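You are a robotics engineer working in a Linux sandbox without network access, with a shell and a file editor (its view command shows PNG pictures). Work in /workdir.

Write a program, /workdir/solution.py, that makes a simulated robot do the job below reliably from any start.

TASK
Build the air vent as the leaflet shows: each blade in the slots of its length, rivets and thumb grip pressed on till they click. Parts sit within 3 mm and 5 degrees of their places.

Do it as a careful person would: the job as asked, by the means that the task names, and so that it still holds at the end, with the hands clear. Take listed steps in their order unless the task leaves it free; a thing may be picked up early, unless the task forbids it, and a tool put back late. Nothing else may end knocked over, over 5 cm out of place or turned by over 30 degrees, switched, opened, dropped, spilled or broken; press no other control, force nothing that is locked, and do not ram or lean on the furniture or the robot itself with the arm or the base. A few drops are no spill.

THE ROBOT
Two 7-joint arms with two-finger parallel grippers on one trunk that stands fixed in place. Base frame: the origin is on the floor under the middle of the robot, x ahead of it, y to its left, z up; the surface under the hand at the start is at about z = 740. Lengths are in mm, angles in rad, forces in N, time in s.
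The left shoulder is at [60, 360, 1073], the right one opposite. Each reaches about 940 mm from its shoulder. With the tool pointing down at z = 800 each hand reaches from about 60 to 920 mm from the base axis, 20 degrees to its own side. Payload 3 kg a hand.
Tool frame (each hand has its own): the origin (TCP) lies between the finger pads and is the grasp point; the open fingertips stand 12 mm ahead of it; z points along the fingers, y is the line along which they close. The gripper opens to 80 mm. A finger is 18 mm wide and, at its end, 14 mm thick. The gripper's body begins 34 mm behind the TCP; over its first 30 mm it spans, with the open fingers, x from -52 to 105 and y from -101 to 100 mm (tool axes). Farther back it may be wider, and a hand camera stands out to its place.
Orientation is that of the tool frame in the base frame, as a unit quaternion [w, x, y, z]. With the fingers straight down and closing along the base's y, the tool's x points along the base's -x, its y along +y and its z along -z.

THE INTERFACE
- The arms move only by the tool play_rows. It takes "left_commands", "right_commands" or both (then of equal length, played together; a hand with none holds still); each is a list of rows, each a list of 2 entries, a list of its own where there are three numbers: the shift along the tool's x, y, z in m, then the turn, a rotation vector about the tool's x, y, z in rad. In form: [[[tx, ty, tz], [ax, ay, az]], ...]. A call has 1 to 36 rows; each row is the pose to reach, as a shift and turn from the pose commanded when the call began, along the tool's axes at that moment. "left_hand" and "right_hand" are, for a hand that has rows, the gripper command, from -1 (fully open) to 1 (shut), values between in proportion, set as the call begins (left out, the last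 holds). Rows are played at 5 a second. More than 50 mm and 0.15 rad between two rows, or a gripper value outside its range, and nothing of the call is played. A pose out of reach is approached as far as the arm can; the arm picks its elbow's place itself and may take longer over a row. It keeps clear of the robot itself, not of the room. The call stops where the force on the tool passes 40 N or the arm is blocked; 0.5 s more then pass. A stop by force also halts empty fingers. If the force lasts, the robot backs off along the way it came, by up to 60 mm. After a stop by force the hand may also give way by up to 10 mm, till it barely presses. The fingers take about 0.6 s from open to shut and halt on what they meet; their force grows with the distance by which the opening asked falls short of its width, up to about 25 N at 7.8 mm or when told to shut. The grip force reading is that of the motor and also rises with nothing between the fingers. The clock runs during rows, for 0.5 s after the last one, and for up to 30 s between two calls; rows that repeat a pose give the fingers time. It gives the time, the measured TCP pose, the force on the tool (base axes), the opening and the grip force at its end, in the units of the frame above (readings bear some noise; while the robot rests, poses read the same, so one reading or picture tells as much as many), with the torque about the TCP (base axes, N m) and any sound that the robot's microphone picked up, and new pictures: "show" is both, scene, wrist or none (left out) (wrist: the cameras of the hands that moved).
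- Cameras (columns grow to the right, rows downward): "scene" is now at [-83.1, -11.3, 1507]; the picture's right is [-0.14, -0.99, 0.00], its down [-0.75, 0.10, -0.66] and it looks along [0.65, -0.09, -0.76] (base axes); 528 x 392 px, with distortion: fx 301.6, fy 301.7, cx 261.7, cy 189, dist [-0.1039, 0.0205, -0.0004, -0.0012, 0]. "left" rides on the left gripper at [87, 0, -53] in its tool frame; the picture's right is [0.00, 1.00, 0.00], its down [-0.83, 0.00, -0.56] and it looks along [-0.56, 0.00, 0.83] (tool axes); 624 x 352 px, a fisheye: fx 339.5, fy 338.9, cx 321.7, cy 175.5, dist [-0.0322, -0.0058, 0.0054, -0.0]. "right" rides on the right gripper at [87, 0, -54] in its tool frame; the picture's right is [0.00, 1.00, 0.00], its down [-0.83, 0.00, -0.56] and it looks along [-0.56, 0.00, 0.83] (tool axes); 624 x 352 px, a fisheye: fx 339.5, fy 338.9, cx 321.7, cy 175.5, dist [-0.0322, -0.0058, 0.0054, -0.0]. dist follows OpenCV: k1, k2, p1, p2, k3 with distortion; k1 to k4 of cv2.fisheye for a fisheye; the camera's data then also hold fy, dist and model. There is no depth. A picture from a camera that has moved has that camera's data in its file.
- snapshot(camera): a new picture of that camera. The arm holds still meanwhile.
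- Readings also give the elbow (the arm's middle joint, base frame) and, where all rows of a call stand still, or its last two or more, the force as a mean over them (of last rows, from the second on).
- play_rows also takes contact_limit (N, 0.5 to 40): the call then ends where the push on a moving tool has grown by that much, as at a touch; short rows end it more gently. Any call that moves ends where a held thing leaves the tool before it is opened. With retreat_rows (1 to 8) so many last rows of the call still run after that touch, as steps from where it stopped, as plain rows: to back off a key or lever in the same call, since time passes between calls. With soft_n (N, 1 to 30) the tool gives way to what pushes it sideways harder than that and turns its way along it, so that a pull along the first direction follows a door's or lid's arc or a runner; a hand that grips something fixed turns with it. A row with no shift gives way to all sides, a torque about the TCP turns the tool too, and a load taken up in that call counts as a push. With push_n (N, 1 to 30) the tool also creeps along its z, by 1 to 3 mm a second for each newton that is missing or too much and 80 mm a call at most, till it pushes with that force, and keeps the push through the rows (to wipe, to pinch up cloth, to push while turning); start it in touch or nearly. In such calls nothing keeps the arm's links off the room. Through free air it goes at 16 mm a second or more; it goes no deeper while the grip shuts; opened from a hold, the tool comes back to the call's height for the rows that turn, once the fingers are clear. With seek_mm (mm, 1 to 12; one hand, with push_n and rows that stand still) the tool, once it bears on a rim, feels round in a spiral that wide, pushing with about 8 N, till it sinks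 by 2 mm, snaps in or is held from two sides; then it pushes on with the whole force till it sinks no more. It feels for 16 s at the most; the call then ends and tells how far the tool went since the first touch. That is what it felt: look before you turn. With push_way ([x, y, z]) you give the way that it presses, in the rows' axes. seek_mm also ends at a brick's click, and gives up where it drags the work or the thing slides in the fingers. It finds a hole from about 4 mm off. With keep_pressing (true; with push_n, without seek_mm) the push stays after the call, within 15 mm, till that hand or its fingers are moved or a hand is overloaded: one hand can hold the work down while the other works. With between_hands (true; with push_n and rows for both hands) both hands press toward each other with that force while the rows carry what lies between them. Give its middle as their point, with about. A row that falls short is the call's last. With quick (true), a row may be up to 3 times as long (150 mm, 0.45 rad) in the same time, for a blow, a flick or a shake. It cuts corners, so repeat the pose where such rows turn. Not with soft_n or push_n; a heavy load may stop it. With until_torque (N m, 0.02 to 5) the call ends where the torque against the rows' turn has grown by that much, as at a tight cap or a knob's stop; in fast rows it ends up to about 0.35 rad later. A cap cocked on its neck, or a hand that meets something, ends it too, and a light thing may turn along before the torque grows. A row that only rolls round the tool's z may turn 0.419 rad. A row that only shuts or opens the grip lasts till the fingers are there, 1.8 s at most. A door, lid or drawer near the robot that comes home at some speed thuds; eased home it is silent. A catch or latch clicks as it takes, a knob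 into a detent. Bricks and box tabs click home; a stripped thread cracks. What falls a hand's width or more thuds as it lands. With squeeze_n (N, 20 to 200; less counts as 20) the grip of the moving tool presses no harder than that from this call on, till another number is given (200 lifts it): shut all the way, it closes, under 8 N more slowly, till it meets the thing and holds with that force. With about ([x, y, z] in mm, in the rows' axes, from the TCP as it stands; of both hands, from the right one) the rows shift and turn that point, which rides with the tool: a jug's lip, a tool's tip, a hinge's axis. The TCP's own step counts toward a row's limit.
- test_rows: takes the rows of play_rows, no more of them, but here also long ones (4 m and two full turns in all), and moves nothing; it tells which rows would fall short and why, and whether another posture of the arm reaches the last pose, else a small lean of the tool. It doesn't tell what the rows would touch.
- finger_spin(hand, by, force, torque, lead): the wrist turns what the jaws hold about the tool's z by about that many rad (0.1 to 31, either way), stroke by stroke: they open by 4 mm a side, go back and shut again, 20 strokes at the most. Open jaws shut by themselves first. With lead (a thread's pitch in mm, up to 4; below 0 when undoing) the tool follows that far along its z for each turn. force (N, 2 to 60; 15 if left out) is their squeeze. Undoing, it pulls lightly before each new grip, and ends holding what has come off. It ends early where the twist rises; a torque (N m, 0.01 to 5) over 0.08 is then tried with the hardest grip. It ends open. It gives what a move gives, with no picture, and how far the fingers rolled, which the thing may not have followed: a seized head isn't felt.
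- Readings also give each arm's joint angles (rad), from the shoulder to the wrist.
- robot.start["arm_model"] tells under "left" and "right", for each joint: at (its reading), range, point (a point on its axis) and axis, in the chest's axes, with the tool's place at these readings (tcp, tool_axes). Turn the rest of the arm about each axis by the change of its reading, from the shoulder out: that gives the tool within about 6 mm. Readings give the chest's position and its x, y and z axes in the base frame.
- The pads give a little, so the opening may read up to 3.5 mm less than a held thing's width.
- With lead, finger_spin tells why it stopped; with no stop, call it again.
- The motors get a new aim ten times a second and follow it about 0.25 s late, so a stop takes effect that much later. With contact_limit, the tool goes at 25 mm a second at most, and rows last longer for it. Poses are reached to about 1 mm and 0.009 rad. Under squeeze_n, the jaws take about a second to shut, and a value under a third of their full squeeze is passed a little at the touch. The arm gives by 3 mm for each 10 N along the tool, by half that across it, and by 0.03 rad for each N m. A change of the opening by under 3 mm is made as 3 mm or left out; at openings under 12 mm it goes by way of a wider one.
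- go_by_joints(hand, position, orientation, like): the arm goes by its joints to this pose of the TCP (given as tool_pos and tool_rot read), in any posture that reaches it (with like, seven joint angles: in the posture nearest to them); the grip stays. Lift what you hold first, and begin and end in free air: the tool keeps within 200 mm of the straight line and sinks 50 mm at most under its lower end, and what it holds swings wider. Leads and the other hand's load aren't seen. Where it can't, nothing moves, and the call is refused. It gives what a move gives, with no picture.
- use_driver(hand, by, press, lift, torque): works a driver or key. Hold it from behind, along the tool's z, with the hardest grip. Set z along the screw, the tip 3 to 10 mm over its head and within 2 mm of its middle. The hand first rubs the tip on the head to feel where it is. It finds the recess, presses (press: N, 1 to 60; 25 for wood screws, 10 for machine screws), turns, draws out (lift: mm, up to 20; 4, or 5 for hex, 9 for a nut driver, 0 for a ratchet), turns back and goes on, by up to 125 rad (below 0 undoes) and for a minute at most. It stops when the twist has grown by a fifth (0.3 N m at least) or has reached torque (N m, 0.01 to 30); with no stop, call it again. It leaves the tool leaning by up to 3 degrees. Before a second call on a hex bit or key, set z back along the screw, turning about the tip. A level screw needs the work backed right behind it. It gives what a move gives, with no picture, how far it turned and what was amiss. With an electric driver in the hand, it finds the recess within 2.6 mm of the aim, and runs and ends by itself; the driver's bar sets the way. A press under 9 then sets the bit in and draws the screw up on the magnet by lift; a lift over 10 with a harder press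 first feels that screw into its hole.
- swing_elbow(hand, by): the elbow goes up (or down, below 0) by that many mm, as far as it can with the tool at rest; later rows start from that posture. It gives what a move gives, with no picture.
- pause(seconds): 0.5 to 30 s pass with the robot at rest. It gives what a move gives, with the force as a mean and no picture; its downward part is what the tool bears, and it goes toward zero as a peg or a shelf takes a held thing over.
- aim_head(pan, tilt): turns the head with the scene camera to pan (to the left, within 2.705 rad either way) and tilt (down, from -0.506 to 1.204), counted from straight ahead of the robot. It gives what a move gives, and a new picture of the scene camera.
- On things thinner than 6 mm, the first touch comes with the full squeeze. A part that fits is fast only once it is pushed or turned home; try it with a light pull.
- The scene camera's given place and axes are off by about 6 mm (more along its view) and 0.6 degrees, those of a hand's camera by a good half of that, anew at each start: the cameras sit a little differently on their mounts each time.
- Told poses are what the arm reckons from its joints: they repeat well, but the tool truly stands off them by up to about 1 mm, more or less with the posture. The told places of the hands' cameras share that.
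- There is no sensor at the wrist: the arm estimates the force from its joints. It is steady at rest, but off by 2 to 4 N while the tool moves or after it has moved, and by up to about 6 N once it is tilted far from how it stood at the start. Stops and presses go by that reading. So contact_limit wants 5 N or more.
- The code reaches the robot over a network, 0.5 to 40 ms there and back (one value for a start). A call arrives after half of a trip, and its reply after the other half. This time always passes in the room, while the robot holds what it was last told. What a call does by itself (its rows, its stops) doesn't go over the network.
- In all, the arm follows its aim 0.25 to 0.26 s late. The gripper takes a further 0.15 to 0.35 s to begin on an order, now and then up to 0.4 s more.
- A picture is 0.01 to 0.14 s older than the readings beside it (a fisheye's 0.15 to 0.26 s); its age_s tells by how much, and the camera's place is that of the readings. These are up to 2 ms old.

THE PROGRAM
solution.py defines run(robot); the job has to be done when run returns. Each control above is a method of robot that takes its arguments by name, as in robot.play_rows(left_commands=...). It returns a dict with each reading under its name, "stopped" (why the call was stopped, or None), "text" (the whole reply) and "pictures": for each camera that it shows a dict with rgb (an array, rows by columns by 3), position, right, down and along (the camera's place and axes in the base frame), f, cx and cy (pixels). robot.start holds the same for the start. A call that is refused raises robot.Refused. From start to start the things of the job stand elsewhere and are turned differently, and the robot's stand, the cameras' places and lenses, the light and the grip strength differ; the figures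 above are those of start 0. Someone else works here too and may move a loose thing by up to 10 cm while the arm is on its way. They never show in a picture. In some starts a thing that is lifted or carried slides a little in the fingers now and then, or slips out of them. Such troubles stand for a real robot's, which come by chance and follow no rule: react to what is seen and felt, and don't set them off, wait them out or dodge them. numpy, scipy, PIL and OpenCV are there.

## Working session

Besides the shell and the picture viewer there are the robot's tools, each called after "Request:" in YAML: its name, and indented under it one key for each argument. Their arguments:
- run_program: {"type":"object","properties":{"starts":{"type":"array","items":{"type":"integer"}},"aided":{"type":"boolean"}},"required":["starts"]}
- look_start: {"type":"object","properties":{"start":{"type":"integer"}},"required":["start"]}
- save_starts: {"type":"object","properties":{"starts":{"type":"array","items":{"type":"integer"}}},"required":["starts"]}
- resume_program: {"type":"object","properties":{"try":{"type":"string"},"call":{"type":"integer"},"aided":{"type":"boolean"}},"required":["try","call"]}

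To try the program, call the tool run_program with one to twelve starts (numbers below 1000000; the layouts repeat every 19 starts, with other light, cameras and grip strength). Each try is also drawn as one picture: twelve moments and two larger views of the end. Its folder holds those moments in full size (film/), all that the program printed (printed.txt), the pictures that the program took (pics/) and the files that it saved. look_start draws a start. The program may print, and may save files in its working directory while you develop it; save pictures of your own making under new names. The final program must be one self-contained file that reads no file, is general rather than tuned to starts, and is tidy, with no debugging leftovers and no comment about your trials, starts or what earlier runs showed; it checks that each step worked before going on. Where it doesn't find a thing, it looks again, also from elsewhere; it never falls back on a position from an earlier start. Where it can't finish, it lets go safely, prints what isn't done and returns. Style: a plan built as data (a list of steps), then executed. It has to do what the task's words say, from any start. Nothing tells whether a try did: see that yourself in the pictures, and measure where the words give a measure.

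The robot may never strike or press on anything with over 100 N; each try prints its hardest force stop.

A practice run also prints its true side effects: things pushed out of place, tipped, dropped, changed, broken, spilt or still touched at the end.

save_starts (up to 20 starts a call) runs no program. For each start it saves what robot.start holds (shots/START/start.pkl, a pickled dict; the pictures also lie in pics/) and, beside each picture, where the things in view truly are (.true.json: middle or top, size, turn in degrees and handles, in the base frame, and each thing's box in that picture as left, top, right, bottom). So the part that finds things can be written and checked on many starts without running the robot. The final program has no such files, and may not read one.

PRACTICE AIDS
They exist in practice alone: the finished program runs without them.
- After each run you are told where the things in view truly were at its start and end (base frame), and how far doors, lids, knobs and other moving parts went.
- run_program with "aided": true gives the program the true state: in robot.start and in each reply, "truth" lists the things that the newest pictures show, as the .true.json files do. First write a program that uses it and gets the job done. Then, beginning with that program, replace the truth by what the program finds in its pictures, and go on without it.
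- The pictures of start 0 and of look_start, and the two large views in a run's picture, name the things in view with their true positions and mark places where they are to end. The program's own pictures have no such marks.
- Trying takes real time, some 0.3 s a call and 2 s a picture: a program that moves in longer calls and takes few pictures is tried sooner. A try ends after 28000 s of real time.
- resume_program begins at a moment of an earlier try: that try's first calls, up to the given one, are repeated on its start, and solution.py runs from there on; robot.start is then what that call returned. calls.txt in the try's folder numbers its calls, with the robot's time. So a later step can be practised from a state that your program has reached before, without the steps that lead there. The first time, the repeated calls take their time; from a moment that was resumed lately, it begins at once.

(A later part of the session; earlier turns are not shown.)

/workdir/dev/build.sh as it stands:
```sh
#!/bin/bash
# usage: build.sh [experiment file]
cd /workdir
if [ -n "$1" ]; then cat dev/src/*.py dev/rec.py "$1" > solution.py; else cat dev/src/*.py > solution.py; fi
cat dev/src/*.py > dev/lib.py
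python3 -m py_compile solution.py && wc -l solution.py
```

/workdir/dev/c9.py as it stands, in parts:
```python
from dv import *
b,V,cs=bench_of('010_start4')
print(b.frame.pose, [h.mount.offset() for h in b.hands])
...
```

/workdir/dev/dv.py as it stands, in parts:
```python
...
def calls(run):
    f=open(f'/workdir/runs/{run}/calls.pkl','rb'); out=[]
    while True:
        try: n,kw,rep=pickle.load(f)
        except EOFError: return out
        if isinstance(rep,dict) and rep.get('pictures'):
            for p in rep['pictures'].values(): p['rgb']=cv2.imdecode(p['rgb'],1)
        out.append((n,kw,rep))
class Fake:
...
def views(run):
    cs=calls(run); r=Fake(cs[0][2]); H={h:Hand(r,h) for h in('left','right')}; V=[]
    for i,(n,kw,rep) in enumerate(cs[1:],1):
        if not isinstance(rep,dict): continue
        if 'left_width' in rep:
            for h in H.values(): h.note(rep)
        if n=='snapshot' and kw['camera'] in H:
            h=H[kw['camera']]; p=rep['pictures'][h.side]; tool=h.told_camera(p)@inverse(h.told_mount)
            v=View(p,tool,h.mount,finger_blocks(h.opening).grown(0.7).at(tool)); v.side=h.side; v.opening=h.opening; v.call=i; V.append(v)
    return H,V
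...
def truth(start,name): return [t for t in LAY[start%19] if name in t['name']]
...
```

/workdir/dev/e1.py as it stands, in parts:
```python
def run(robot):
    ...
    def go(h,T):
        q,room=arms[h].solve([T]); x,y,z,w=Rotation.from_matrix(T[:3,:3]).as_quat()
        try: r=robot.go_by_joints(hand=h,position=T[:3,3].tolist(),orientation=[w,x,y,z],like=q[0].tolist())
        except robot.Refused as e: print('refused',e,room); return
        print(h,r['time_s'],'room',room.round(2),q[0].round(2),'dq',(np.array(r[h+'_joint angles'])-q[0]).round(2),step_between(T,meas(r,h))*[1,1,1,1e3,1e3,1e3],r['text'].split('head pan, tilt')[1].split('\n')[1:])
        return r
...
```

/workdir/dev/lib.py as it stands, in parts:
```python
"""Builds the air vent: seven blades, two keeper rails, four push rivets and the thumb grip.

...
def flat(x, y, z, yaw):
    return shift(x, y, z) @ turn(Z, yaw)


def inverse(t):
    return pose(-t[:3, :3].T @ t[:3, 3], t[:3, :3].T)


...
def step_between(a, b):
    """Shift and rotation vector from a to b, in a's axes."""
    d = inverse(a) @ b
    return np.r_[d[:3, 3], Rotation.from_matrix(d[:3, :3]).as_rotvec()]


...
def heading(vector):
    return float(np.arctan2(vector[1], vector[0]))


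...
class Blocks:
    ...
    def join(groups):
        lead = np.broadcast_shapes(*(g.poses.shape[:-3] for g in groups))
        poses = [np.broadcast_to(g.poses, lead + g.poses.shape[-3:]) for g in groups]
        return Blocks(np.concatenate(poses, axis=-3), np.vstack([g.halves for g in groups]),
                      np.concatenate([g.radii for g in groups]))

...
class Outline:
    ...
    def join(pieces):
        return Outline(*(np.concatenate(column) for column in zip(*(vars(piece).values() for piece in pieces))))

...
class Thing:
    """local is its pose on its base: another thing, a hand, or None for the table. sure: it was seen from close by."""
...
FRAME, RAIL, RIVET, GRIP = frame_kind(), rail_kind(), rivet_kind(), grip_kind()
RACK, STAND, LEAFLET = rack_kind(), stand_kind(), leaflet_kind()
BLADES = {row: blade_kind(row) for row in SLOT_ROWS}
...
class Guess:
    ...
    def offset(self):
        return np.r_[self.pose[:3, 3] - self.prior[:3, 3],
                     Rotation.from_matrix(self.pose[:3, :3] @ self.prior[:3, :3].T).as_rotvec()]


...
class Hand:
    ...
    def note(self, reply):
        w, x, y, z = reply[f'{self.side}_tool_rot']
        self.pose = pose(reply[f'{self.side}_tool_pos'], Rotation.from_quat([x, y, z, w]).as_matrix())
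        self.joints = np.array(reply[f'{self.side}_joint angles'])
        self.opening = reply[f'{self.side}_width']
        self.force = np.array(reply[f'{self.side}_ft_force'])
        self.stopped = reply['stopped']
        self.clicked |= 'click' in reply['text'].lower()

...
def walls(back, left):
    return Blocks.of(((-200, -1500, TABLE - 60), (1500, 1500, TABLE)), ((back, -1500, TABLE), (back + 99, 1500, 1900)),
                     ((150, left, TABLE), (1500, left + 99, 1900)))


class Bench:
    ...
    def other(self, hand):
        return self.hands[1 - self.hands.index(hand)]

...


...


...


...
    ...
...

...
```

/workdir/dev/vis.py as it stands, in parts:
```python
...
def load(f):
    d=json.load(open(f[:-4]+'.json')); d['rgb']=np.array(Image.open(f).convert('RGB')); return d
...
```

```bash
        bench.things = [thing for thing in bench.things if thing.kind is not LEAFLET]
        foot, before = Blocks.of(((4, -208, 0), (24, 208, 0))), Blocks.of(((-14, -228, 0), (6, 228, 0)))
        for _ in range(2):
            score, place = plan.match('pale', foot, before, spots(0.25, 0.02))
            if score > 0.6:
                guess = Guess(place @ LEAFLET.rests[0], (FREE, FREE, 1, FIRM, FIRM, FREE))
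                sightings = [Sighting(view, LEAFLET.outline, (guess,), screens=[view.screens]) for view in views]
                scan(sightings, guess, spots(8, 1.5), spots(24, 2), [0], [0], [0], spots(0.02, 0.01))
                fit(sightings, [guess], (5, 3, 2))
                bench.things.append(Thing(LEAFLET, guess.pose))
                plan.cover(LEAFLET.blocks.at(guess.pose).grown(10))

    def chart(self, plan, wanted):
        """Adds the best finds of the plan till there are so many things of each kind."""
        for kind, count in wanted:
            while len(self.bench.all(kind)) < count:
                score, place = plan.find(kind, kind.rests[0])
                if score < 0.4:
                    break
                self.bench.things.append(Thing(kind, place))
                plan.cover(kind.blocks.at(place).grown(40 if kind is RACK else 8))

    def calibrate(self, hand, views):
        """Finds how the camera truly sits, from the hand's open fingers and, if that is known, the frame."""
        fingers = finger_outline(hand.opening)
        offset, told = Guess(np.eye(4), (FREE,) * 6), Guess(hand.told_mount)
        hand.mount.pose = told.pose
        scan([Sighting(view, fingers.at(inverse(told.pose)), (view.tool, told, offset)) for view in views[:2]], offset,
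             spots(7, 0.6), spots(7, 0.6), spots(13, 1.0), [0], [0], [0])
        hand.mount.pose = told.pose @ inverse(offset.pose)
        sightings, free = [Sighting(view, fingers, (view.tool,)) for view in views], [hand.mount]
        for frame in self.bench.all(FRAME):
            self.refine(frame, views, 9)
            guess = Guess(frame.pose, (FREE, FREE, 0.3, FIRM, FIRM, FREE))
            sightings += self.sightings(frame, (guess,), views)
            free += [guess, *(view.tool for view in views)]
        fit(sightings, free, (5, 3.5, 2.5, 1.5, 1.5))
        return support(sightings)

    def survey(self):
        """Calibrates the cameras and charts the room and the things."""
        bench = self.bench
        bench.things, bench.clutter = [thing for thing in bench.things if thing.kind is LEAFLET], []
        views = self.overview()
        for hand in bench.hands:
            self.calibrate(hand, [view for view in views if view.chain[1] is hand.mount])
        self.chart_room(views)
        self.chart(self.plan(views, cell=4), ((FRAME, 1), (RACK, 1), (STAND, 1)))
        if not bench.all(FRAME):
            raise Trouble('the frame is nowhere to be seen')
        for hand in bench.hands[::-1]:
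            bench.park(bench.other(hand))
            if self.calibrate(hand, self.views_of(bench.frame.pose[:3, 3], 240, 3, [hand])) < 0.6:
                raise Trouble(f'the {hand.side} camera\'s pictures do not fit the frame')
        bench.frame.sure = True
        self.chart_room(views)
        bench.things = [thing for thing in bench.things if thing.kind in (LEAFLET, FRAME)]
        plan = self.plan(views)
        self.chart(plan, ((RACK, 1), (STAND, 1)))
        bench.clutter = plan.clutter()
        for blocks in bench.clutter:
            plan.cover(blocks.grown(5))
        self.chart(plan, LOOSE)
        if not bench.all(RACK):
            raise Trouble('the blade rack is nowhere to be seen')

    def sort_blades(self):
        """Tells the blades in the rack apart by where their ends show."""
        (rack,), kinds = self.bench.all(RACK), list(BLADES.values())
        self.bench.things = [thing for thing in self.bench.things if thing.kind not in kinds]
        blades = [Thing(kinds[-1], shift(0, row, 18), rack, sure=True) for row in RACK_ROWS]
        self.bench.things += blades
        views = self.views_of(rack.pose[:3, 3], 220, 4)
        rack.sure = self.spot(rack, views, [rack.pose], 7)
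        if not rack.sure:
            self.locate(rack)
            raise Trouble('the blade rack was not where it had been')
        scores = np.zeros((len(blades), len(kinds)))
        for (i, blade), (k, kind) in itertools.product(enumerate(blades), enumerate(kinds)):
            ends = kind.outline.only((np.abs(kind.outline.points[:, 0]) > kind.size - 11.5))
            guess = Guess(blade.local, (3, 1, 1, FIRM, FIRM, FIRM))
            sightings = [Sighting(seen.view, ends, (Guess(rack.pose), guess), kind.blocks, seen.screens)
                         for seen in self.sightings(blade, (), views)]
            scores[i, k] = scan(sightings, guess, spots(2, 0.5), spots(0.8, 0.4), [0], [0], [0], [0])
        for i, k in zip(*linear_sum_assignment(-scores)):
            blades[i].kind = kinds[k]
        self.scores = scores
        if sum(kinds[row.argmax()] is blade.kind for row, blade in zip(scores, blades)) < len(blades) - 1:
            raise Trouble('the blades\' lengths do not show clearly')


E
cat > dev/src/70_ways.py <<'E'
# ---------------------------------------------------------------- choosing grasps

LETTING_GO = 3.5
HANDOVER_COST, PUT_DOWN_COST = 3.0, 9.0


@dataclass(eq=False)
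class Hold:
    """A way for a hand to have a thing at some place; joints is the arm's posture on the way there."""
    cost: float
    hand: Hand
    grasp: Grasp
    tool: np.ndarray
    joints: np.ndarray


def cheapest(options):
    return min(options, key=lambda option: option.cost, default=None)


def present_grasp(hand):
    return Grasp(inverse(hand.load.local), hand.grasp.width, hand.grasp.spare)


def holds(bench, hand, thing, place, grasps, spare=None, margin=5.0):
    """The ways in which the hand can come down to have the thing at that place by one of the grasps."""
    pairs = [(grasp, place @ twin @ grasp.tool) for grasp in grasps for twin in thing.kind.twins]
    pairs = [(grasp, tool) for grasp, tool in pairs if tool[2, 2] < -0.6 and abs(tool[2, 1]) < 0.45]
    obstacles = bench.obstacles([thing])
    pairs = [(grasp, tool) for grasp, tool in pairs
             if finger_blocks(grasp.width + (grasp.spare if spare is None else spare)).at(tool).gap(obstacles, 1) > 0]
    if not pairs:
        return []
    tools = np.array([tool for _, tool in pairs])
    low, room = hand.arm.solve(tools)
    high, reached = hand.arm.follow(lifted(tools, HOVER), low)
    room = np.minimum(room, hand.arm.room(high))
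    gaps = np.minimum(*(Blocks.join([HAND_BODY.at(lifted(tools, up)), hand.arm.links(joints)]).gap(obstacles)
                        for up, joints in ((0, low), (HOVER, high))))
    costs = 3 * np.maximum(0.35 - room, 0) + 0.06 * np.maximum(20 - gaps, 0) + 3 * np.abs(tools[:, 2, 1])
    return [Hold(grasp.cost + costs[k] + 0.03 * np.abs(high[k] - EASY_POSTURE).sum(), hand, grasp, tool, high[k])
            for k, (grasp, tool) in enumerate(pairs) if reached[k] and room[k] > 0.06 and gaps[k] > margin]


@functools.lru_cache(maxsize=2000)
def meetings(kind, given, taken):
    """Costs and tool poses, in the thing's frame, by which a second hand can take it while the first still has it."""
    def sweep(tools, blocks):
        return Blocks.join([blocks.at(tools @ shift(z=-back)) for back in (0, 8, 20, HOVER)])

    tools = np.array([twin @ taken.tool for twin in kind.twins])
    fingers = [Blocks.join([finger_blocks(grasp.width), finger_blocks(grasp.width + grasp.spare)])
               for grasp in (given, taken)]
    gaps = []
    for first, second in itertools.product((fingers[0], HAND_BODY), (fingers[1], HAND_BODY)):
        gap = np.minimum(sweep(tools, second).gap(first.at(given.tool)), second.at(tools).gap(sweep(given.tool, first)))
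        gaps.append(gap / (6.0 if HAND_BODY in (first, second) else 1.5))
    gaps = np.min(gaps, axis=0)
    skew = np.abs(tools[:, :3, 1] @ given.tool[:3, 1])
    return [(2 / gap + 0.3 * (1 - parallel), tool) for gap, parallel, tool in zip(gaps, skew, tools) if gap > 1]


def handovers(kind, given, finals):
    """Costs, grasps and tool poses for taking a thing from the other hand, so that one of the final holds follows."""
    best = {hold.grasp: hold.cost for hold in sorted(finals, key=lambda hold: -hold.cost)}
    return sorted(((HANDOVER_COST + best[grasp] + cost, grasp, tool) for grasp in best
                   for cost, tool in meetings(kind, given, grasp)), key=lambda option: option[0])


def best_pick(bench, thing, finals):
    """The hold to pick the thing up by: best one that fits its seat, else one to hand it over or move it by."""
    picks = [hold for hand in bench.free_hands for hold in holds(bench, hand, thing, thing.pose, thing.kind.grasps)]
    for pick in picks:
        pick.cost += min((hold.cost for hold in finals[pick.hand] if hold.grasp is pick.grasp), default=PUT_DOWN_COST)
    if picks and cheapest(picks).cost > HANDOVER_COST + 1:
        for pick in picks:
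            if pick.cost > PUT_DOWN_COST:
                onward = handovers(thing.kind, pick.grasp, finals[bench.other(pick.hand)])
                pick.cost += min(onward[0][0] - PUT_DOWN_COST, -0.5) if onward else 0
    return cheapest(picks)


def free_spots(bench, leave, xs, ys):
    """Places on the table, the roomiest first, with how far each is from the nearest thing."""
    places = np.array([shift(x, y, TABLE + 8) for x in xs for y in ys])
    inside = np.all((places[:, :2, 3] > bench.ends[0] + 110) & (places[:, :2, 3] < bench.ends[1] - 110), axis=1)
    room = Blocks.of(((0, 0, 0), (0, 0, 0))).at(places).gap(Blocks.join(bench.lying(leave)), 130)
    order = np.argsort(np.linalg.norm(places[:, :2, 3] - (480, 0), axis=1) / 8 - room)
    return [(places[k, :2, 3], room[k]) for k in order if inside[k]]


def meeting_place(bench, giver, options):
    """Where to hand the giver's load over, low over free table: a hold for each hand, the taker's before it closes in."""
    taker, load = bench.other(giver), giver.load
    spots_ = free_spots(bench, [], np.arange(360, 661, 50), np.arange(-250, 251, 50))[:10]
    obstacles, given = bench.obstacles(), inverse(load.local)
    for _, grasp, taken in options[:6]:
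        across = unit(taken[:3, 2] - given[:3, 2])
        up = unit(np.cross(across, np.cross(-given[:3, 2] - taken[:3, 2] + 0.05 * given[:3, 0], across)))
        between_hands = pose(given[:3, 3], np.array([np.cross(across, up), across, up]).T)
        for height in (805, 835, 870, 920):
            ways = [(spot, room, yaw) for spot, room in spots_ for yaw in (0, -0.45, 0.45, -0.9, 0.9)]
            places = np.array([flat(*spot, height, yaw + np.pi * (giver.side == 'right')) for spot, _, yaw in ways])
            places = places @ inverse(between_hands)
            tools = [places @ given, places @ taken, places @ taken @ shift(z=-HOVER), places @ given @ shift(z=-HOVER)]
            hands = (giver, taker, taker, giver)
            blocks = (giver.blocks(), hand_blocks(grasp.width + grasp.spare), hand_blocks(WIDE_OPEN), hand_blocks(40))
            gaps = np.min([b.at(tool).gap(obstacles) for b, tool in zip(blocks, tools)], axis=0)
            if gaps.max() < TRAVEL_GAP + 2:
                continue
            joints, rooms = zip(*(hand.arm.solve(tool) for hand, tool in zip(hands, tools)))
            links = [hand.arm.links(posture) for hand, posture in zip(hands, joints)]
            gaps = np.min([gaps, *(link.gap(obstacles) for link in links),
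                           links[0].gap(Blocks.join([links[1], HAND_BODY.at(tools[1])])),
                           links[1].gap(HAND_BODY.at(tools[0]))], axis=0)
            room = np.min(rooms, axis=0)
            costs = np.array([0.2 * abs(yaw) - free / 100 for _, free, yaw in ways]) + 3 * np.maximum(0.4 - room, 0)
            costs[(gaps < TRAVEL_GAP + 2) | (room < 0.12)] = np.inf
            k = costs.argmin()
            if np.isfinite(costs[k]):
                return Hold(0, giver, giver.grasp, tools[0][k], joints[0][k]), Hold(0, taker, grasp, taken, joints[2][k])
    return None


def resting_place(bench, hand, finals):
    """A hold by which the hand can lay its load down so that it can be taken up in a better way."""
    load, grasp = hand.load, present_grasp(hand)
    held, best = load.local, None
    hand.load = None
    for spot, _ in free_spots(bench, [], np.arange(360, 661, 50), np.arange(-350, 351, 50))[:8]:
        for rest, yaw in itertools.product(load.kind.rests, np.arange(8) * np.pi / 4):
            load.put(flat(*spot, 0, yaw) @ rest, None)
            if load.blocks.gap(Blocks.join(bench.lying([load]))) < 25:
                continue
            hold = cheapest(holds(bench, hand, load, lifted(load.pose, 1.5), [grasp]))
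            pick = hold and best_pick(bench, load, finals)
            if pick and pick.cost + hold.cost < (best.cost if best else PUT_DOWN_COST):
                best = Hold(pick.cost + hold.cost, hand, grasp, hold.tool, hold.joints)
        if best:
            break
    hand.load, load.local, load.base = load, held, hand
    return best


E
cat > dev/src/80_work.py <<'E'
# ---------------------------------------------------------------- building

TRIES = 8
TOLERANCE = 2.0


@dataclass(eq=False)
class Fitting:
    """Where a part goes: seat is its pose on the part of the fitting on, or else in the frame.

    It begins to enter lead above its seat, and may be let go drop above it.
    """
    name: str
    kind: Kind
    seat: np.ndarray
    lead: float
    drop: float = 1.0
    clicks: bool = False
    on: object = None

    @property
    def place(self):
        """The seat in the frame."""
        return self.on.place @ self.seat if self.on else self.seat


class Builder:
    """Takes the parts to their seats, one action at a time, by what is seen and felt."""

    def __init__(self, robot):
        self.bench = Bench(robot)
        self.eyes = Eyes(self.bench)
        self.built = {}

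    # -- steps of the plan

    def survey(self):
        self.eyes.survey()

    def sort_blades(self):
        self.eyes.sort_blades()

    def make_room(self, fittings):
        """Slides the frame a little if a hand could not get at every seat where it lies."""
        frame = self.bench.frame
        if not frame.sure:
            self.eyes.locate(frame)
        start = frame.pose
        tight = [fitting for fitting in fittings if not any(self.finals(fitting, margin=7).values())]
        if not tight:
            return
        others = Blocks.join(self.bench.lying(self.bench.family(frame)))
        moves = [move for move in itertools.product(spots(42, 14), spots(28, 14), spots(0.4, 0.2))
                 if np.hypot(*move[:2]) < 46]
        for x, y, yaw in sorted(moves, key=lambda move: np.hypot(*move[:2]) + 80 * abs(move[2])):
            frame.local = goal = shift(x, y) @ start @ turn(Z, yaw)
            if (frame.blocks.gap(others) > 6 and all(any(self.finals(one, margin=10).values()) for one in tight)
                    and all(any(self.finals(one, margin=7).values()) for one in fittings)):
                frame.local = start
                return self.slide(frame, goal)
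        frame.local = start

    def build_in(self, fitting):
        """Works on till the part is in its seat."""
        for _ in range(6):
            if fitting in self.built:
                return
            self.advance(fitting)
        if fitting not in self.built:
            raise Trouble(f'the {fitting.name} gets no nearer to its seat')

    def finish(self):
        """Lays down what a hand still holds, and takes the hands clear."""
        self.recover()
        for hand in self.bench.hands:
            self.bench.park(hand)

    # -- choosing the next action

    def finals(self, fitting, part=None, margin=5.0):
        """For each hand, the holds by which it could set such a part into the seat."""
        part = part or Thing(fitting.kind, np.eye(4))
        place = lifted(self.bench.frame.pose @ fitting.place, fitting.drop)
        return {hand: holds(self.bench, hand, part, place, fitting.kind.grasps, LETTING_GO, margin)
                for hand in self.bench.hands}

    def seating(self, hand, fitting):
        """The holds by which the hand can set its load into the seat as it has it now."""
        place = lifted(self.bench.frame.pose @ fitting.place, fitting.drop)
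        return holds(self.bench, hand, hand.load, place, [present_grasp(hand)], LETTING_GO, 3.0)

    def part_for(self, fitting):
        bench = self.bench
        parts = [thing for thing in bench.all(fitting.kind) if thing not in self.built.values()]
        if not parts:
            parts = [Thing(fitting.kind, shift(*bench.frame.pose[:2, 3]) @ fitting.kind.rests[0])]
            bench.things += parts
        return min(parts, key=lambda part: (part.base not in bench.hands, not part.sure,
                                            np.linalg.norm(part.pose[:3, 3] - bench.frame.pose[:3, 3])))

    def advance(self, fitting):
        """Does the one thing that brings the part nearer to its seat from where it is now."""
        bench, part = self.bench, self.part_for(fitting)
        if not bench.frame.sure:
            self.eyes.locate(bench.frame)
        if part.base in bench.hands:
            hand, finals = part.base, self.finals(fitting, part)
            if hold := cheapest(self.seating(hand, fitting)):
                self.insert(hold, fitting)
            elif meeting := meeting_place(bench, hand, handovers(part.kind, present_grasp(hand), finals[bench.other(hand)])):
                self.hand_over(*meeting)
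            elif hold := resting_place(bench, hand, finals):
                self.put_down(hold)
            else:
                raise Trouble(f'there is no way to bring the {part.kind.name} to its seat')
        elif not part.sure:
            self.eyes.locate(part)
        elif hold := best_pick(bench, part, self.finals(fitting, part)):
            self.pick(hold, part)
        else:
            part.sure = False
            raise Trouble(f'there is no way to pick up the {part.kind.name}')

    def recover(self):
        """After a trouble: notes what has left the fingers, and lifts the hands off the things."""
        for hand in self.bench.hands:
            hand.wait(0.5)
            if hand.load and not hand.grips(hand.grasp.width):
                lost = hand.load
                lost.put(shift(*lost.pose[:2, 3]) @ lost.kind.rests[0], None)
                lost.sure, hand.load = False, None
                print(f'The {lost.kind.name} has left the fingers.')
        for hand in self.bench.hands:
            if hand.blocks().at(hand.pose).gap(self.bench.obstacles()) < TRAVEL_GAP:
                hand.aim = hand.pose
                hand.feel(lifted(hand.pose, 35), 15, 12)

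    # -- the actions

    def take(self, hold, thing):
        """Comes down over a lying thing and shuts the fingers on it; tells whether it lay as planned."""
        hand, grasp = hold.hand, hold.grasp
        tool = inverse(thing.pose) @ hold.tool
        self.bench.approach(hand, hold.tool, hold.joints)
        if hand.opening < WIDE_OPEN - 5:
            hand.fingers(WIDE_OPEN)
        if not self.eyes.spot(thing, [self.eyes.look(hand)], [thing.pose], 4):
            self.miss(thing)
        goal = thing.pose @ tool
        hand.fingers(grasp.width + grasp.spare)
        thing.sure = False
        hand.creep(lifted(goal, 22), 14)
        hand.settle(lifted(goal, 14))
        hand.creep(lifted(hand.aim, -14), 5)
        hand.fingers(0)
        if not hand.grips(grasp.width):
            hand.fingers(grasp.width + grasp.spare)
            raise Trouble(f'the fingers did not close on the {thing.kind.name}')
        thing.sure = True

    def miss(self, thing):
        """Follows up a thing that is not where it was."""
        if thing.base:
            before = thing.base.pose
            self.eyes.locate(thing.base)
            if apart(before, thing.base.pose)[0] < 3:
                thing.put(shift(*thing.pose[:2, 3]) @ thing.kind.rests[0], None)
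        thing.sure = bool(thing.base)
        raise Trouble(f'the {thing.kind.name} is not where it was')

    def pick(self, hold, part):
        hand = hold.hand
        self.take(hold, part)
        hand.load, hand.grasp, part.base, part.local = part, hold.grasp, hand, inverse(hold.grasp.tool)
        hand.move(lifted(hand.aim, HOVER), 25)
        self.check_load(hand)

    def slide(self, frame, goal):
        """Moves the frame over the table."""
        options = [hold for hand in self.bench.free_hands
                   for hold in holds(self.bench, hand, frame, frame.pose, frame.kind.grasps)
                   if holds(self.bench, hand, frame, goal, [hold.grasp])]
        if not options:
            raise Trouble('there is no way to take hold of the frame')
        hold = cheapest(options)
        self.bench.park(self.bench.other(hold.hand))
        self.take(hold, frame)
        frame.sure = False
        hold.hand.feel(lifted(goal @ hold.grasp.tool, 0.5), 10, 10)
        frame.local = levelled(hold.hand.pose @ inverse(hold.grasp.tool), goal)
        hold.hand.fingers(hold.grasp.width + hold.grasp.spare)
        hold.hand.move(lifted(hold.hand.aim, HOVER), 25)
        self.eyes.locate(frame)

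    @staticmethod
    def check_load(hand):
        if not hand.grips(hand.grasp.width):
            raise Trouble(f'the {hand.load.kind.name} is no longer held')

    def hand_over(self, giving, taking):
        bench, giver, taker, part = self.bench, giving.hand, taking.hand, giving.hand.load
        bench.travel(giver, giving.tool, giving.joints)
        self.check_load(giver)
        views = [self.eyes.look(taker)] if self.eyes.watcher(giver) else []
        place = self.eyes.gauge_load(giver, views) if views else part.pose
        if not meetings(part.kind, present_grasp(giver), taking.grasp):
            return
        before = place @ taking.tool @ shift(z=-HOVER)
        bench.travel(taker, before, taker.arm.follow(before[None], taking.joints[None])[0][0])
        goal = self.eyes.gauge_load(giver, [*views, self.eyes.look(taker)]) @ taking.tool
        taker.fingers(taking.grasp.width + taking.grasp.spare)
        try:
            taker.creep(goal @ shift(z=-22), 14)
            taker.settle(goal @ shift(z=-14))
            taker.creep(taker.aim @ shift(z=14), 5)
            taker.fingers(0)
            if not taker.grips(taking.grasp.width):
                raise Trouble(f'the {taker.side} hand did not close on the {part.kind.name}')
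        except Trouble:
            taker.fingers(taking.grasp.width + taking.grasp.spare)
            taker.move(taker.aim @ shift(z=-HOVER), 20)
            raise
        giver.fingers(giver.grasp.width + giver.grasp.spare)
        taker.load, taker.grasp, part.base, part.local = part, taking.grasp, taker, inverse(taking.grasp.tool)
        giver.load = None
        giver.move(giver.aim @ shift(z=-HOVER), 20)
        taker.wait(0.5)
        self.check_load(taker)

    def put_down(self, hold):
        hand, part = hold.hand, hold.hand.load
        self.bench.approach(hand, hold.tool, hold.joints)
        if not hand.feel(lifted(hold.tool, 12), 10):
            hand.feel(lifted(hold.tool, -3))
        self.check_load(hand)
        self.let_go(hand, None, hand.grasp.spare)
        part.sure = False

    def let_go(self, hand, base, spare):
        """Opens the fingers, moves them off whatever is nearest, and lifts the hand."""
        part, opening = hand.load, hand.grasp.width + spare
        part.put(part.pose, base)
        hand.load, hand.aim = None, hand.pose
        hand.fingers(opening + 0.5)
        sideways = np.array([hand.aim @ shift(y=y) for y in (0, -0.35, 0.35, -0.7, 0.7)])
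        gaps = finger_blocks(opening).at(lifted(sideways, 2)).gap(self.bench.obstacles(), 1.5)
        hand.move(lifted(sideways[gaps.argmax()], 0.3))
        hand.move(lifted(hand.aim, HOVER), 25)
        hand.fingers(WIDE_OPEN)

    def insert(self, hold, fitting):
        bench, hand, part = self.bench, hold.hand, hold.hand.load
        anchor = self.built[fitting.on] if fitting.on else bench.frame
        bench.approach(hand, hold.tool, hold.joints)
        self.check_load(hand)
        watcher = self.eyes.watcher(hand)
        goal = None
        for _ in range(4):
            seat = self.eyes.gauge_seat(hand, watcher, anchor) @ fitting.seat
            tools = [seat @ twin @ inverse(part.local) for twin in part.kind.twins]
            before, goal = goal, min(tools, key=lambda tool: apart(tool, hand.pose)[1])
            if not any(apart(option.tool, goal)[1] < 0.1 for option in self.seating(hand, fitting)):
                raise Trouble(f'the {part.kind.name} has shifted too far in the fingers')
            if before is None:
                hand.creep(lifted(goal, hand.pose[2, 3] - goal[2, 3]))
            hand.settle(lifted(goal, fitting.lead + 5), 0.25)
            if before is not None and np.dot(apart(before, goal), (1, 60)) < 1.5:
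                break
        self.lower(hand, goal, fitting)
        self.let_go(hand, bench.frame, LETTING_GO)
        part.local = fitting.place
        misfit = self.eyes.misfit(part, fitting.place, (hand, watcher))
        if fitting.clicks and not hand.clicked or TOLERANCE < misfit < np.inf:
            self.tamp(hand, part, fitting, goal)
            part.local = fitting.place
            misfit = self.eyes.misfit(part, fitting.place, (hand, watcher))
        if misfit > TOLERANCE:
            part.sure = bool(np.isfinite(misfit))
            part.put(part.pose, None)
            raise Trouble(f'the {fitting.name} is not in its seat')
        part.local, self.built[fitting] = fitting.place, part

    def lower(self, hand, goal, fitting):
        """Lowers the load into its seat, as far as the fingers let it, and presses it home if it has to click."""
        heights = np.arange(0, fitting.drop + 1, 0.25)
        fingers = finger_blocks(hand.grasp.width + LETTING_GO).at(np.array([lifted(goal, up) for up in heights]))
        lowest = heights[np.argmax(fingers.gap(self.bench.obstacles(), 1) > 0)]
        deepest = lifted(hand.aim, lowest - 2.5 - fitting.lead - 5)
        hand.clicked = False
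        hand.feel(deepest, 3)
        self.check_load(hand)
        height = hand.pose[2, 3] - goal[2, 3]
        if height > lowest + (fitting.lead - 2 if fitting.clicks else 1.5):
            raise Trouble(f'the {fitting.name} met something {height:.0f} mm above its seat')
        if fitting.clicks:
            self.press(hand, deepest)

    @staticmethod
    def press(hand, deepest):
        """Pushes down, harder each time, till it clicks."""
        for force in (14, 22, 29):
            if not hand.clicked:
                hand.aim = pose(hand.pose[:3, 3], hand.aim[:3, :3])
                hand.feel(lifted(hand.aim, deepest[2, 3] - hand.aim[2, 3] - 0.3 * force), 3, force)

    def tamp(self, hand, part, fitting, goal):
        """Presses a part down with the shut fingertips."""
        seat = self.bench.frame.pose @ fitting.place
        top = seat[:3, 3] + Z * fitting.kind.blocks.corners()[..., 2].max()
        tips = finger_blocks(0).at(pose(axes=goal[:3, :3])).corners()[..., 2].min()
        tool = pose(top - Z * tips, goal[:3, :3])
        hand.fingers(0)
        hand.settle(lifted(tool, fitting.lead + 6))
        hand.feel(lifted(hand.aim, -fitting.lead - 8.5), 3)
        if fitting.clicks:
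            self.press(hand, lifted(tool, -2.5))
        hand.move(lifted(tool, HOVER), 25)
        hand.fingers(WIDE_OPEN)


E
cat > dev/src/90_plan.py <<'E'
# ---------------------------------------------------------------- the plan

def leaflet_order():
    """The fittings in the leaflet's order: blades from the longest down, rails, rivets, thumb grip."""
    blades = {row: Fitting(kind.name, kind, shift(0, row, -2), lead=12) for row, kind in BLADES.items()}
    rails = [Fitting(f'{name} keeper rail', RAIL, on_side_bar(side, 0, 4.5), lead=6, drop=4.75)
             for name, side in (('first', -1), ('second', 1))]
    rivets = [Fitting(f'rivet at the {end} end of the {rail.name}', RIVET, shift(x, 0, 9.5), lead=14, clicks=True, on=rail)
              for rail in rails for end, x in (('wide', 75.5), ('narrow', -75.5))]
    grip = Fitting('thumb grip', GRIP, shift(z=11), lead=7, clicks=True, on=blades[0])
    return [*blades.values(), *rails, *rivets, grip]


FITTINGS = leaflet_order()
PLAN = [('look over the table', Builder.survey, ()),
        ('tell the blades apart', Builder.sort_blades, ()),
        ('give the frame room', Builder.make_room, (FITTINGS,)),
        *((f'put in the {fitting.name}', Builder.build_in, (fitting,)) for fitting in FITTINGS)]


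def carry_out(builder, action, arguments):
    """Tries a step till it works; tells whether it did."""
    for _ in range(TRIES):
        try:
            action(builder, *arguments)
            return True
        except Trouble as trouble:
            print(f'Trouble: {trouble}.')
            builder.recover()
    return False


def run(robot):
    builder = Builder(robot)
    for done, (title, action, arguments) in enumerate(PLAN):
        if not carry_out(builder, action, arguments):
            print('Not done:', '; '.join(step[0] for step in PLAN[done:]))
            break
        print(f'Done: {title}.')
    builder.finish()
E
python3 - <<'E'
def sub(f,a,b):
    s=open(f).read(); assert a in s,(f,a); open(f,'w').write(s.replace(a,b,1))
f='/workdir/dev/src/40_sight.py'
sub(f,'''def fit(sightings, free''','''def merit(sightings):
    """Points of the outlines that lie on edges of the pictures, less those that do not."""
    return sum(2 * (np.abs(s.misses()) < 1).sum() - len(s.found) for s in sightings)


def fit(sightings, free''')
sub(f,'''    guess.pose = poses[scores.argmax()]''','''    scores -= 0.004 * ((steps / guess.spread) ** 2).sum(axis=1)
    guess.pose = poses[scores.argmax()]''')
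sub(f,'''np.linspace(0, 2 * np.pi, int(max(24, np.abs(blocks.corners()[..., :2]).max())), endpoint=False)''','''np.linspace(0, 2 * np.pi, int(max(24, kind.size)), endpoint=False)''')
sub('/workdir/dev/src/20_arm.py','def finger_blocks(opening)','@functools.lru_cache(maxsize=200)\ndef finger_blocks(opening)')
E
dev/build.sh
```

```text
1933 solution.py
```

```bash
cd /workdir; cat > dev/rec.py <<'E'


# ---- development wrapper
import pickle, time, sys, os, traceback
np.set_printoptions(suppress=True, precision=2, linewidth=200)
class Rec:
    def __init__(s, robot, n=0):
        s.r = robot; s.start = robot.start; s.Refused = robot.Refused; s.f = open('calls.pkl', 'wb'); s.n = n; s.last = robot.start
        pickle.dump(('start', {}, s.slim(robot.start)), s.f)
    def slim(s, rep):
        rep = dict(rep)
        if rep.get('pictures'):
            rep['pictures'] = {k: {**p, 'rgb': cv2.imencode('.png', np.asarray(p['rgb']), [cv2.IMWRITE_PNG_COMPRESSION, 1])[1]} for k, p in rep['pictures'].items()}
        return rep
    def __getattr__(s, name):
        def call(**kw):
            s.n += 1
            try: rep = getattr(s.r, name)(**kw)
            except s.Refused as e:
                pickle.dump((name, kw, str(e)), s.f); s.f.flush(); log('REFUSED', name, e); raise
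            pickle.dump((name, kw, s.slim(rep)), s.f); s.f.flush(); s.last = rep
            more = extra(rep['text']) if name != 'snapshot' else []
            if more: log('>>', name, ' | '.join(m[:110] for m in more), [rep[h + '_ft_force'] for h in ('left', 'right')])
            return rep
        return call
def extra(text):
    return [l for l in text.split('head pan, tilt')[-1].split('\n')[1:] if l.strip()]
DEV = dict(robot=None, log=None, depth=0)
def log(*a):
    print(DEV['robot'].n, ' ' * DEV['depth'], *a, file=DEV['log'], flush=True)
def brief(x):
    if isinstance(x, Thing): return x.kind.name + '@' + brief(x.pose)
    if isinstance(x, Hand): return x.side
    if isinstance(x, Fitting): return x.name
    if isinstance(x, Hold): return f'{x.hand.side} cost {x.cost:.1f} w{x.grasp.width} {brief(x.tool)} tilt {np.arccos(np.clip(-x.tool[2, 2], -1, 1)):.2f}'
    if isinstance(x, np.ndarray) and x.shape == (4, 4): return f'({x[0,3]:.1f},{x[1,3]:.1f},{x[2,3]:.1f} {np.degrees(heading(x[:3,0])):.1f})'
    if isinstance(x, (float, np.floating)): return f'{x:.2f}'
    if isinstance(x, (bool, np.bool_, int, str)): return str(x)
    return ''
def traced(cls, name, after=None):
    f = getattr(cls, name)
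    def g(self, *a, **k):
        if not after: log(name, *[brief(x) for x in a])
        DEV['depth'] += 1
        try: r = f(self, *a, **k)
        except Trouble as e:
            if not hasattr(e, 'told'): e.told = 1; log('TROUBLE in', name, e)
            raise
        finally: DEV['depth'] -= 1
        if after: log(name, after(self, r, *a, **k))
        return r
    setattr(cls, name, g)
SUP = []
def instrument():
    global support
    plain = support
    def support(s):
        v = plain(s); SUP.append(f'{v:.2f}/{sum(len(x.found) for x in s)}'); return v
    def sups():
        out = ' '.join(SUP); SUP.clear(); return out
    def slip(h): return (lambda d: np.r_[d[:3, 3], 1e3 * Rotation.from_matrix(h.load.local[:3, :3] @ h.grasp.tool[:3, :3]).as_rotvec()].round(1))(h.load.local - inverse(h.grasp.tool))
    for n in ('pick', 'hand_over', 'put_down', 'insert', 'slide', 'tamp', 'recover'): traced(Builder, n)
    traced(Eyes, 'locate')
    traced(Eyes, 'spot', lambda s, r, t, *a: f'{r} {brief(t)} {sups()}')
    traced(Eyes, 'calibrate', lambda s, r, h, v: f'{h.side} {sups()} {h.mount.offset() * [1, 1, 1, 1e3, 1e3, 1e3]}')
    traced(Eyes, 'gauge_load', lambda s, r, h, v: f'{brief(r)} slip {slip(h)} {sups()}')
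    traced(Eyes, 'gauge_seat', lambda s, r, h, w, a: f'{brief(w)} {brief(r)} slip {slip(h)} {sups()}')
    traced(Eyes, 'misfit', lambda s, r, p, seat, hs: f'{r:.2f} {(step_between(seat, p.local) * [1, 1, 1, 1e3, 1e3, 1e3]).round(1)} {sups()}')
    traced(Eyes, 'survey', lambda s, r: '; '.join(brief(t) for t in s.bench.things) + str(s.bench.ends))
    traced(Eyes, 'sort_blades', lambda s, r: str([t.kind.name.split()[1] for t in s.bench.things if 'mm' in t.kind.name]) + str(np.sort(s.scores, axis=1)[:, -2:].T).replace('\n', ''))
    traced(Builder, 'lower', lambda s, r, h, g, f: f'{(step_between(g, h.pose) * [1, 1, 1, 1e3, 1e3, 1e3]).round(1)} click {h.clicked} force {h.force} width {h.opening}')
    advance = Builder.advance
    def saving(self, f):
        with open(f'state_{DEV["robot"].n:04d}.pkl', 'wb') as out: Saver(out).dump((self, FITTINGS.index(f)))
        return advance(self, f)
    Builder.advance = saving
def fixtures():
    kinds = [FRAME, RAIL, RIVET, GRIP, RACK, STAND, LEAFLET, *BLADES.values()]
    return {'robot': DEV['robot'], **{f'k{i}': k for i, k in enumerate(kinds)}, **{f'g{i}.{j}': g for i, k in enumerate(kinds) for j, g in enumerate(k.grasps)},
            **{f'f{i}': f for i, f in enumerate(FITTINGS)}, **{c.__name__: c for c in (Builder, Bench, Eyes, Hand, Arm, Thing, Guess, Blocks, Grasp)}}
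class Saver(pickle.Pickler):
    def __init__(s, f): super().__init__(f); s.ids = {id(v): k for k, v in fixtures().items()}
    def persistent_id(s, o): return s.ids.get(id(o))
class Loader(pickle.Unpickler):
    def persistent_load(s, k): return fixtures()[k]
RESUME = None
plain_run = run
def run(robot):
    global Builder, PLAN
    DEV['log'] = open('log.txt', 'w'); DEV['robot'] = robot = Rec(robot, RESUME[1] if RESUME else 0); instrument(); t0 = time.time()
    try:
        if RESUME:
            builder, k = Loader(open(f'/workdir/runs/{RESUME[0]}/state_{RESUME[1]:04d}.pkl', 'rb')).load()
            PLAN = PLAN[len(PLAN) - len(FITTINGS) + k:]; Builder = lambda r: builder
        plain_run(robot)
    except Exception:
        log(traceback.format_exc()); raise
    finally:
        log('END real', round(time.time() - t0), 'cpu', round(time.process_time()), 'sim', robot.last.get('time_s'))
E
echo "" > dev/e0.py; dev/build.sh dev/e0.py; nproc; free -g | head -2
cat > dev/c11.py <<'E'
from dv import *
cs=calls('010_start4')
for k in (4,2):
    b=Builder(Fake(cs[0][2])); B=b.bench; f=truth(k,'frame')[0]
    B.things=[Thing(FRAME,flat(*f['centre'][:2],754,np.radians(f['yaw'])),sure=True),Thing(LEAFLET,flat(750,65,748,0.03) if k==4 else flat(813,-40,748,0))]
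    B.room=walls(975,600); B.ends=(np.array([201,-919]),np.array([965,600]))
    for ft in FITTINGS:
        t=time.time(); fin=b.finals(ft); print(ft.name[:22],[(len(v),round(cheapest(v).cost,2) if v else None) for v in fin.values()],round(time.time()-t,2),end='; ')
    print()
    for name,kind,ft in (('push rivet',RIVET,FITTINGS[9]),('grip',GRIP,FITTINGS[-1]),('rail',RAIL,FITTINGS[7])):
        for tr in truth(k,name):
            th=Thing(kind,flat(*tr['centre'][:2],0,np.radians(tr['yaw']+(90 if kind is RAIL else 0)))@kind.rests[0],sure=True); B.things.append(th)
            t=time.time(); fin=b.finals(ft); p=best_pick(B,th,fin)
            if not p: print(name,tr['centre'],'NO PICK'); B.things.remove(th); continue
            msg=f'{name} {tr["centre"][:2]} {p.hand.side} {p.cost:.1f} w{p.grasp.width} g{kind.grasps.index(p.grasp)} {time.time()-t:.1f}s'
            h=p.hand; h.load,h.grasp,th.base,th.local=th,p.grasp,h,inverse(p.grasp.tool); h.opening=p.grasp.width-1.5
            if kind is not RAIL:
                t=time.time(); o=handovers(kind,present_grasp(h),fin[B.other(h)]); m=meeting_place(B,h,o)
                msg+=f' opts {len(o)} {o and round(o[0][0],2)} meet {m and (m[0].tool[:3,3].round(), kind.grasps.index(m[1].grasp))} {time.time()-t:.1f}s'
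            print(msg); h.load=None; h.opening=80.; B.things.remove(th)
E
python3 dev/c11.py
```

```text
2033 solution.py
2
               total        used        free      shared  buff/cache   available
Mem:               3           0           3           0           0           3
black 185 mm blade [(40, np.float64(0.07)), (40, np.float64(0.08))] 0.06; black 177 mm blade [(40, np.float64(0.07)), (40, np.float64(0.08))] 0.06; black 169 mm blade [(40, np.float64(0.07)), (40, np.float64(0.09))] 0.06; silver 161 mm blade [(40, np.float64(0.07)), (40, np.float64(0.09))] 0.06; black 153 mm blade [(40, np.float64(0.06)), (40, np.float64(0.09))] 0.06; black 145 mm blade [(40, np.float64(0.06)), (40, np.float64(0.1))] 0.06; black 137 mm blade [(40, np.float64(0.06)), (40, np.float64(0.11))] 0.06; first keeper rail [(50, np.float64(0.07)), (42, np.float64(0.08))] 0.07; second keeper rail [(50, np.float64(0.08)), (46, np.float64(0.1))] 0.07; rivet at the wide end  [(117, np.float64(0.05)), (116, np.float64(0.05))] 0.12; rivet at the narrow en [(89, np.float64(0.06)), (62, np.float64(0.28))] 0.12; rivet at the wide end  [(115, np.float64(0.06)), (117, np.float64(0.06))] 0.12; rivet at the narrow en [(118, np.float64(0.04)), (85, np.float64(0.09))] 0.12; thumb grip [(10, np.float64(0.06)), (10, np.float64(0.09))] 0.04; 
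push rivet [635.0, -293.0] right 4.1 w5.4 g6 5.4s opts 61 4.05 meet (array([410., -50., 805.]), 0) 0.4s
push rivet [676.0, -82.0] right 5.4 w5.4 g8 0.2s opts 117 4.17 meet (array([410., -50., 835.]), 0) 0.4s
push rivet [519.0, -210.0] left 4.2 w5.4 g6 0.2s opts 61 4.05 meet (array([410., -50., 805.]), 0) 0.4s
push rivet [780.0, -238.0, 746.0] NO PICK
grip [458.0, -73.0] right 5.8 w26 g9 0.4s opts 6 4.22 meet (array([410., -50., 835.]), 0) 0.1s
rail [577.0, -102.0] right 0.1 w16 g0 0.1s
rail [344.0, -100.0] left 0.1 w16 g0 0.1s
black 185 mm blade [(0, None), (0, None)] 0.07; black 177 mm blade [(18, np.float64(0.76)), (35, np.float64(0.69))] 0.06; black 169 mm blade [(21, np.float64(0.09)), (35, np.float64(0.06))] 0.07; silver 161 mm blade [(26, np.float64(0.08)), (35, np.float64(0.06))] 0.06; black 153 mm blade [(28, np.float64(0.07)), (35, np.float64(0.06))] 0.06; black 145 mm blade [(29, np.float64(0.07)), (36, np.float64(0.05))] 0.07; black 137 mm blade [(30, np.float64(0.06)), (36, np.float64(0.05))] 0.06; first keeper rail [(45, np.float64(0.11)), (42, np.float64(0.1))] 0.07; second keeper rail [(20, np.float64(0.54)), (47, np.float64(0.09))] 0.07; rivet at the wide end  [(31, np.float64(0.11)), (26, np.float64(0.51))] 0.12; rivet at the narrow en [(116, np.float64(0.06)), (117, np.float64(0.05))] 0.12; rivet at the wide end  [(0, None), (35, np.float64(0.08))] 0.12; rivet at the narrow en [(99, np.float64(0.08)), (115, np.float64(0.04))] 0.15; thumb grip [(6, np.float64(0.08)), (9, np.float64(0.06))] 0.04; 
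push rivet [695.0, -233.0] right 4.2 w5.4 g6 0.2s opts 61 4.11 meet (array([460.,   0., 805.]), 0) 0.4s
push rivet [934.0, -408.0, 746.0] NO PICK
push rivet [392.0, -261.0] left 4.6 w5.4 g6 0.2s opts 51 4.44 meet (array([460.,   0., 805.]), 2) 0.4s
push rivet [559.0, -73.0] right 4.2 w5.4 g6 0.2s opts 61 4.11 meet (array([460.,   0., 805.]), 0) 0.4s
grip [693.0, -289.0] right 5.4 w26 g9 0.1s opts 6 4.24 meet (array([460.,   0., 835.]), 0) 0.1s
rail [562.0, -283.0] right 0.2 w16 g0 0.1s
rail [629.0, -477.0] right 0.2 w16 g0 0.1s
```

Request:
run_program:
  starts: [4]

```text
start 4: the program ran to its end; ended at 705 s after 531 calls; force stops 0; side effects: none; picture: runs/011_start4/film.png
truly, at the start (base frame, mm): vent frame middle [577.0, 116.0, 750.0], turned 142.0 degrees; black vent blade middle [584.0, 376.0, 758.0], turned -102.0 degrees; black vent blade middle [508.0, 392.0, 758.0], turned -102.0 degrees; black vent blade middle [635.0, 365.0, 758.0], turned -102.0 degrees; silver vent blade middle [559.0, 382.0, 760.0], turned -102.0 degrees; black vent blade middle [482.0, 398.0, 758.0], turned -102.0 degrees; black vent blade middle [610.0, 371.0, 758.0], turned -102.0 degrees; black vent blade middle [533.0, 387.0, 758.0], turned -102.0 degrees; keeper rail middle [577.0, -102.0, 744.0], turned -47.0 degrees; keeper rail middle [344.0, -100.0, 744.0], turned -26.0 degrees; push rivet middle [635.0, -293.0, 746.0], turned -127.0 degrees; push rivet middle [676.0, -82.0, 746.0], turned 162.0 degrees; push rivet middle [519.0, -210.0, 746.0], turned -71.0 degrees; push rivet middle [780.0, -238.0, 746.0], turned -111.0 degrees; red thumb grip middle [458.0, -73.0, 746.0], turned 143.0 degrees; blade rack middle [559.0, 382.0,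 748.0], turned -102.0 degrees
truly, at the end (base frame, mm): vent frame middle [574.0, 113.0, 750.0], turned 142.0 degrees; black vent blade middle [584.0, 376.0, 758.0], turned -102.0 degrees; black vent blade middle [508.0, 393.0, 758.0], turned -102.0 degrees; black vent blade middle [635.0, 365.0, 758.0], turned -102.0 degrees; silver vent blade middle [558.0, 382.0, 760.0], turned -102.0 degrees; black vent blade middle [561.0, 97.0, 752.0], turned -38.0 degrees; black vent blade middle [550.0, 81.0, 752.0], turned -38.0 degrees; black vent blade middle [537.0, 65.0, 752.0], turned -38.0 degrees; keeper rail middle [577.0, -102.0, 744.0], turned -47.0 degrees; keeper rail middle [344.0, -100.0, 744.0], turned -26.0 degrees; push rivet middle [635.0, -293.0, 746.0], turned -127.0 degrees; push rivet middle [676.0, -82.0, 746.0], turned 162.0 degrees; push rivet middle [519.0, -210.0, 746.0], turned -71.0 degrees; red thumb grip middle [458.0, -73.0, 746.0], turned 143.0 degrees
Done: look over the table.
Done: tell the blades apart.
Done: give the frame room.
Done: put in the black 185 mm blade.
Done: put in the black 177 mm blade.
Done: put in the black 169 mm blade.
Trouble: the silver 161 mm blade is not where it was.
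Trouble: the silver 161 mm blade is nowhere to be seen.
Trouble: the silver 161 mm blade is nowhere to be seen.
Trouble: the silver 161 mm blade is nowhere to be seen.
Trouble: the silver 161 mm blade is nowhere to be seen.
Trouble: the silver 161 mm blade is nowhere to be seen.
Trouble: the silver 161 mm blade is nowhere to be seen.
Trouble: the silver 161 mm blade is nowhere to be seen.
Not done: put in the silver 161 mm blade; put in the black 153 mm blade; put in the black 145 mm blade; put in the black 137 mm blade; put in the first keeper rail; put in the second keeper rail; put in the rivet at the wide end of the first keeper rail; put in the rivet at the narrow end of the first keeper rail; put in the rivet at the wide end of the second keeper rail; put in the rivet at the narrow end of the second keeper rail; put in the thumb grip
```

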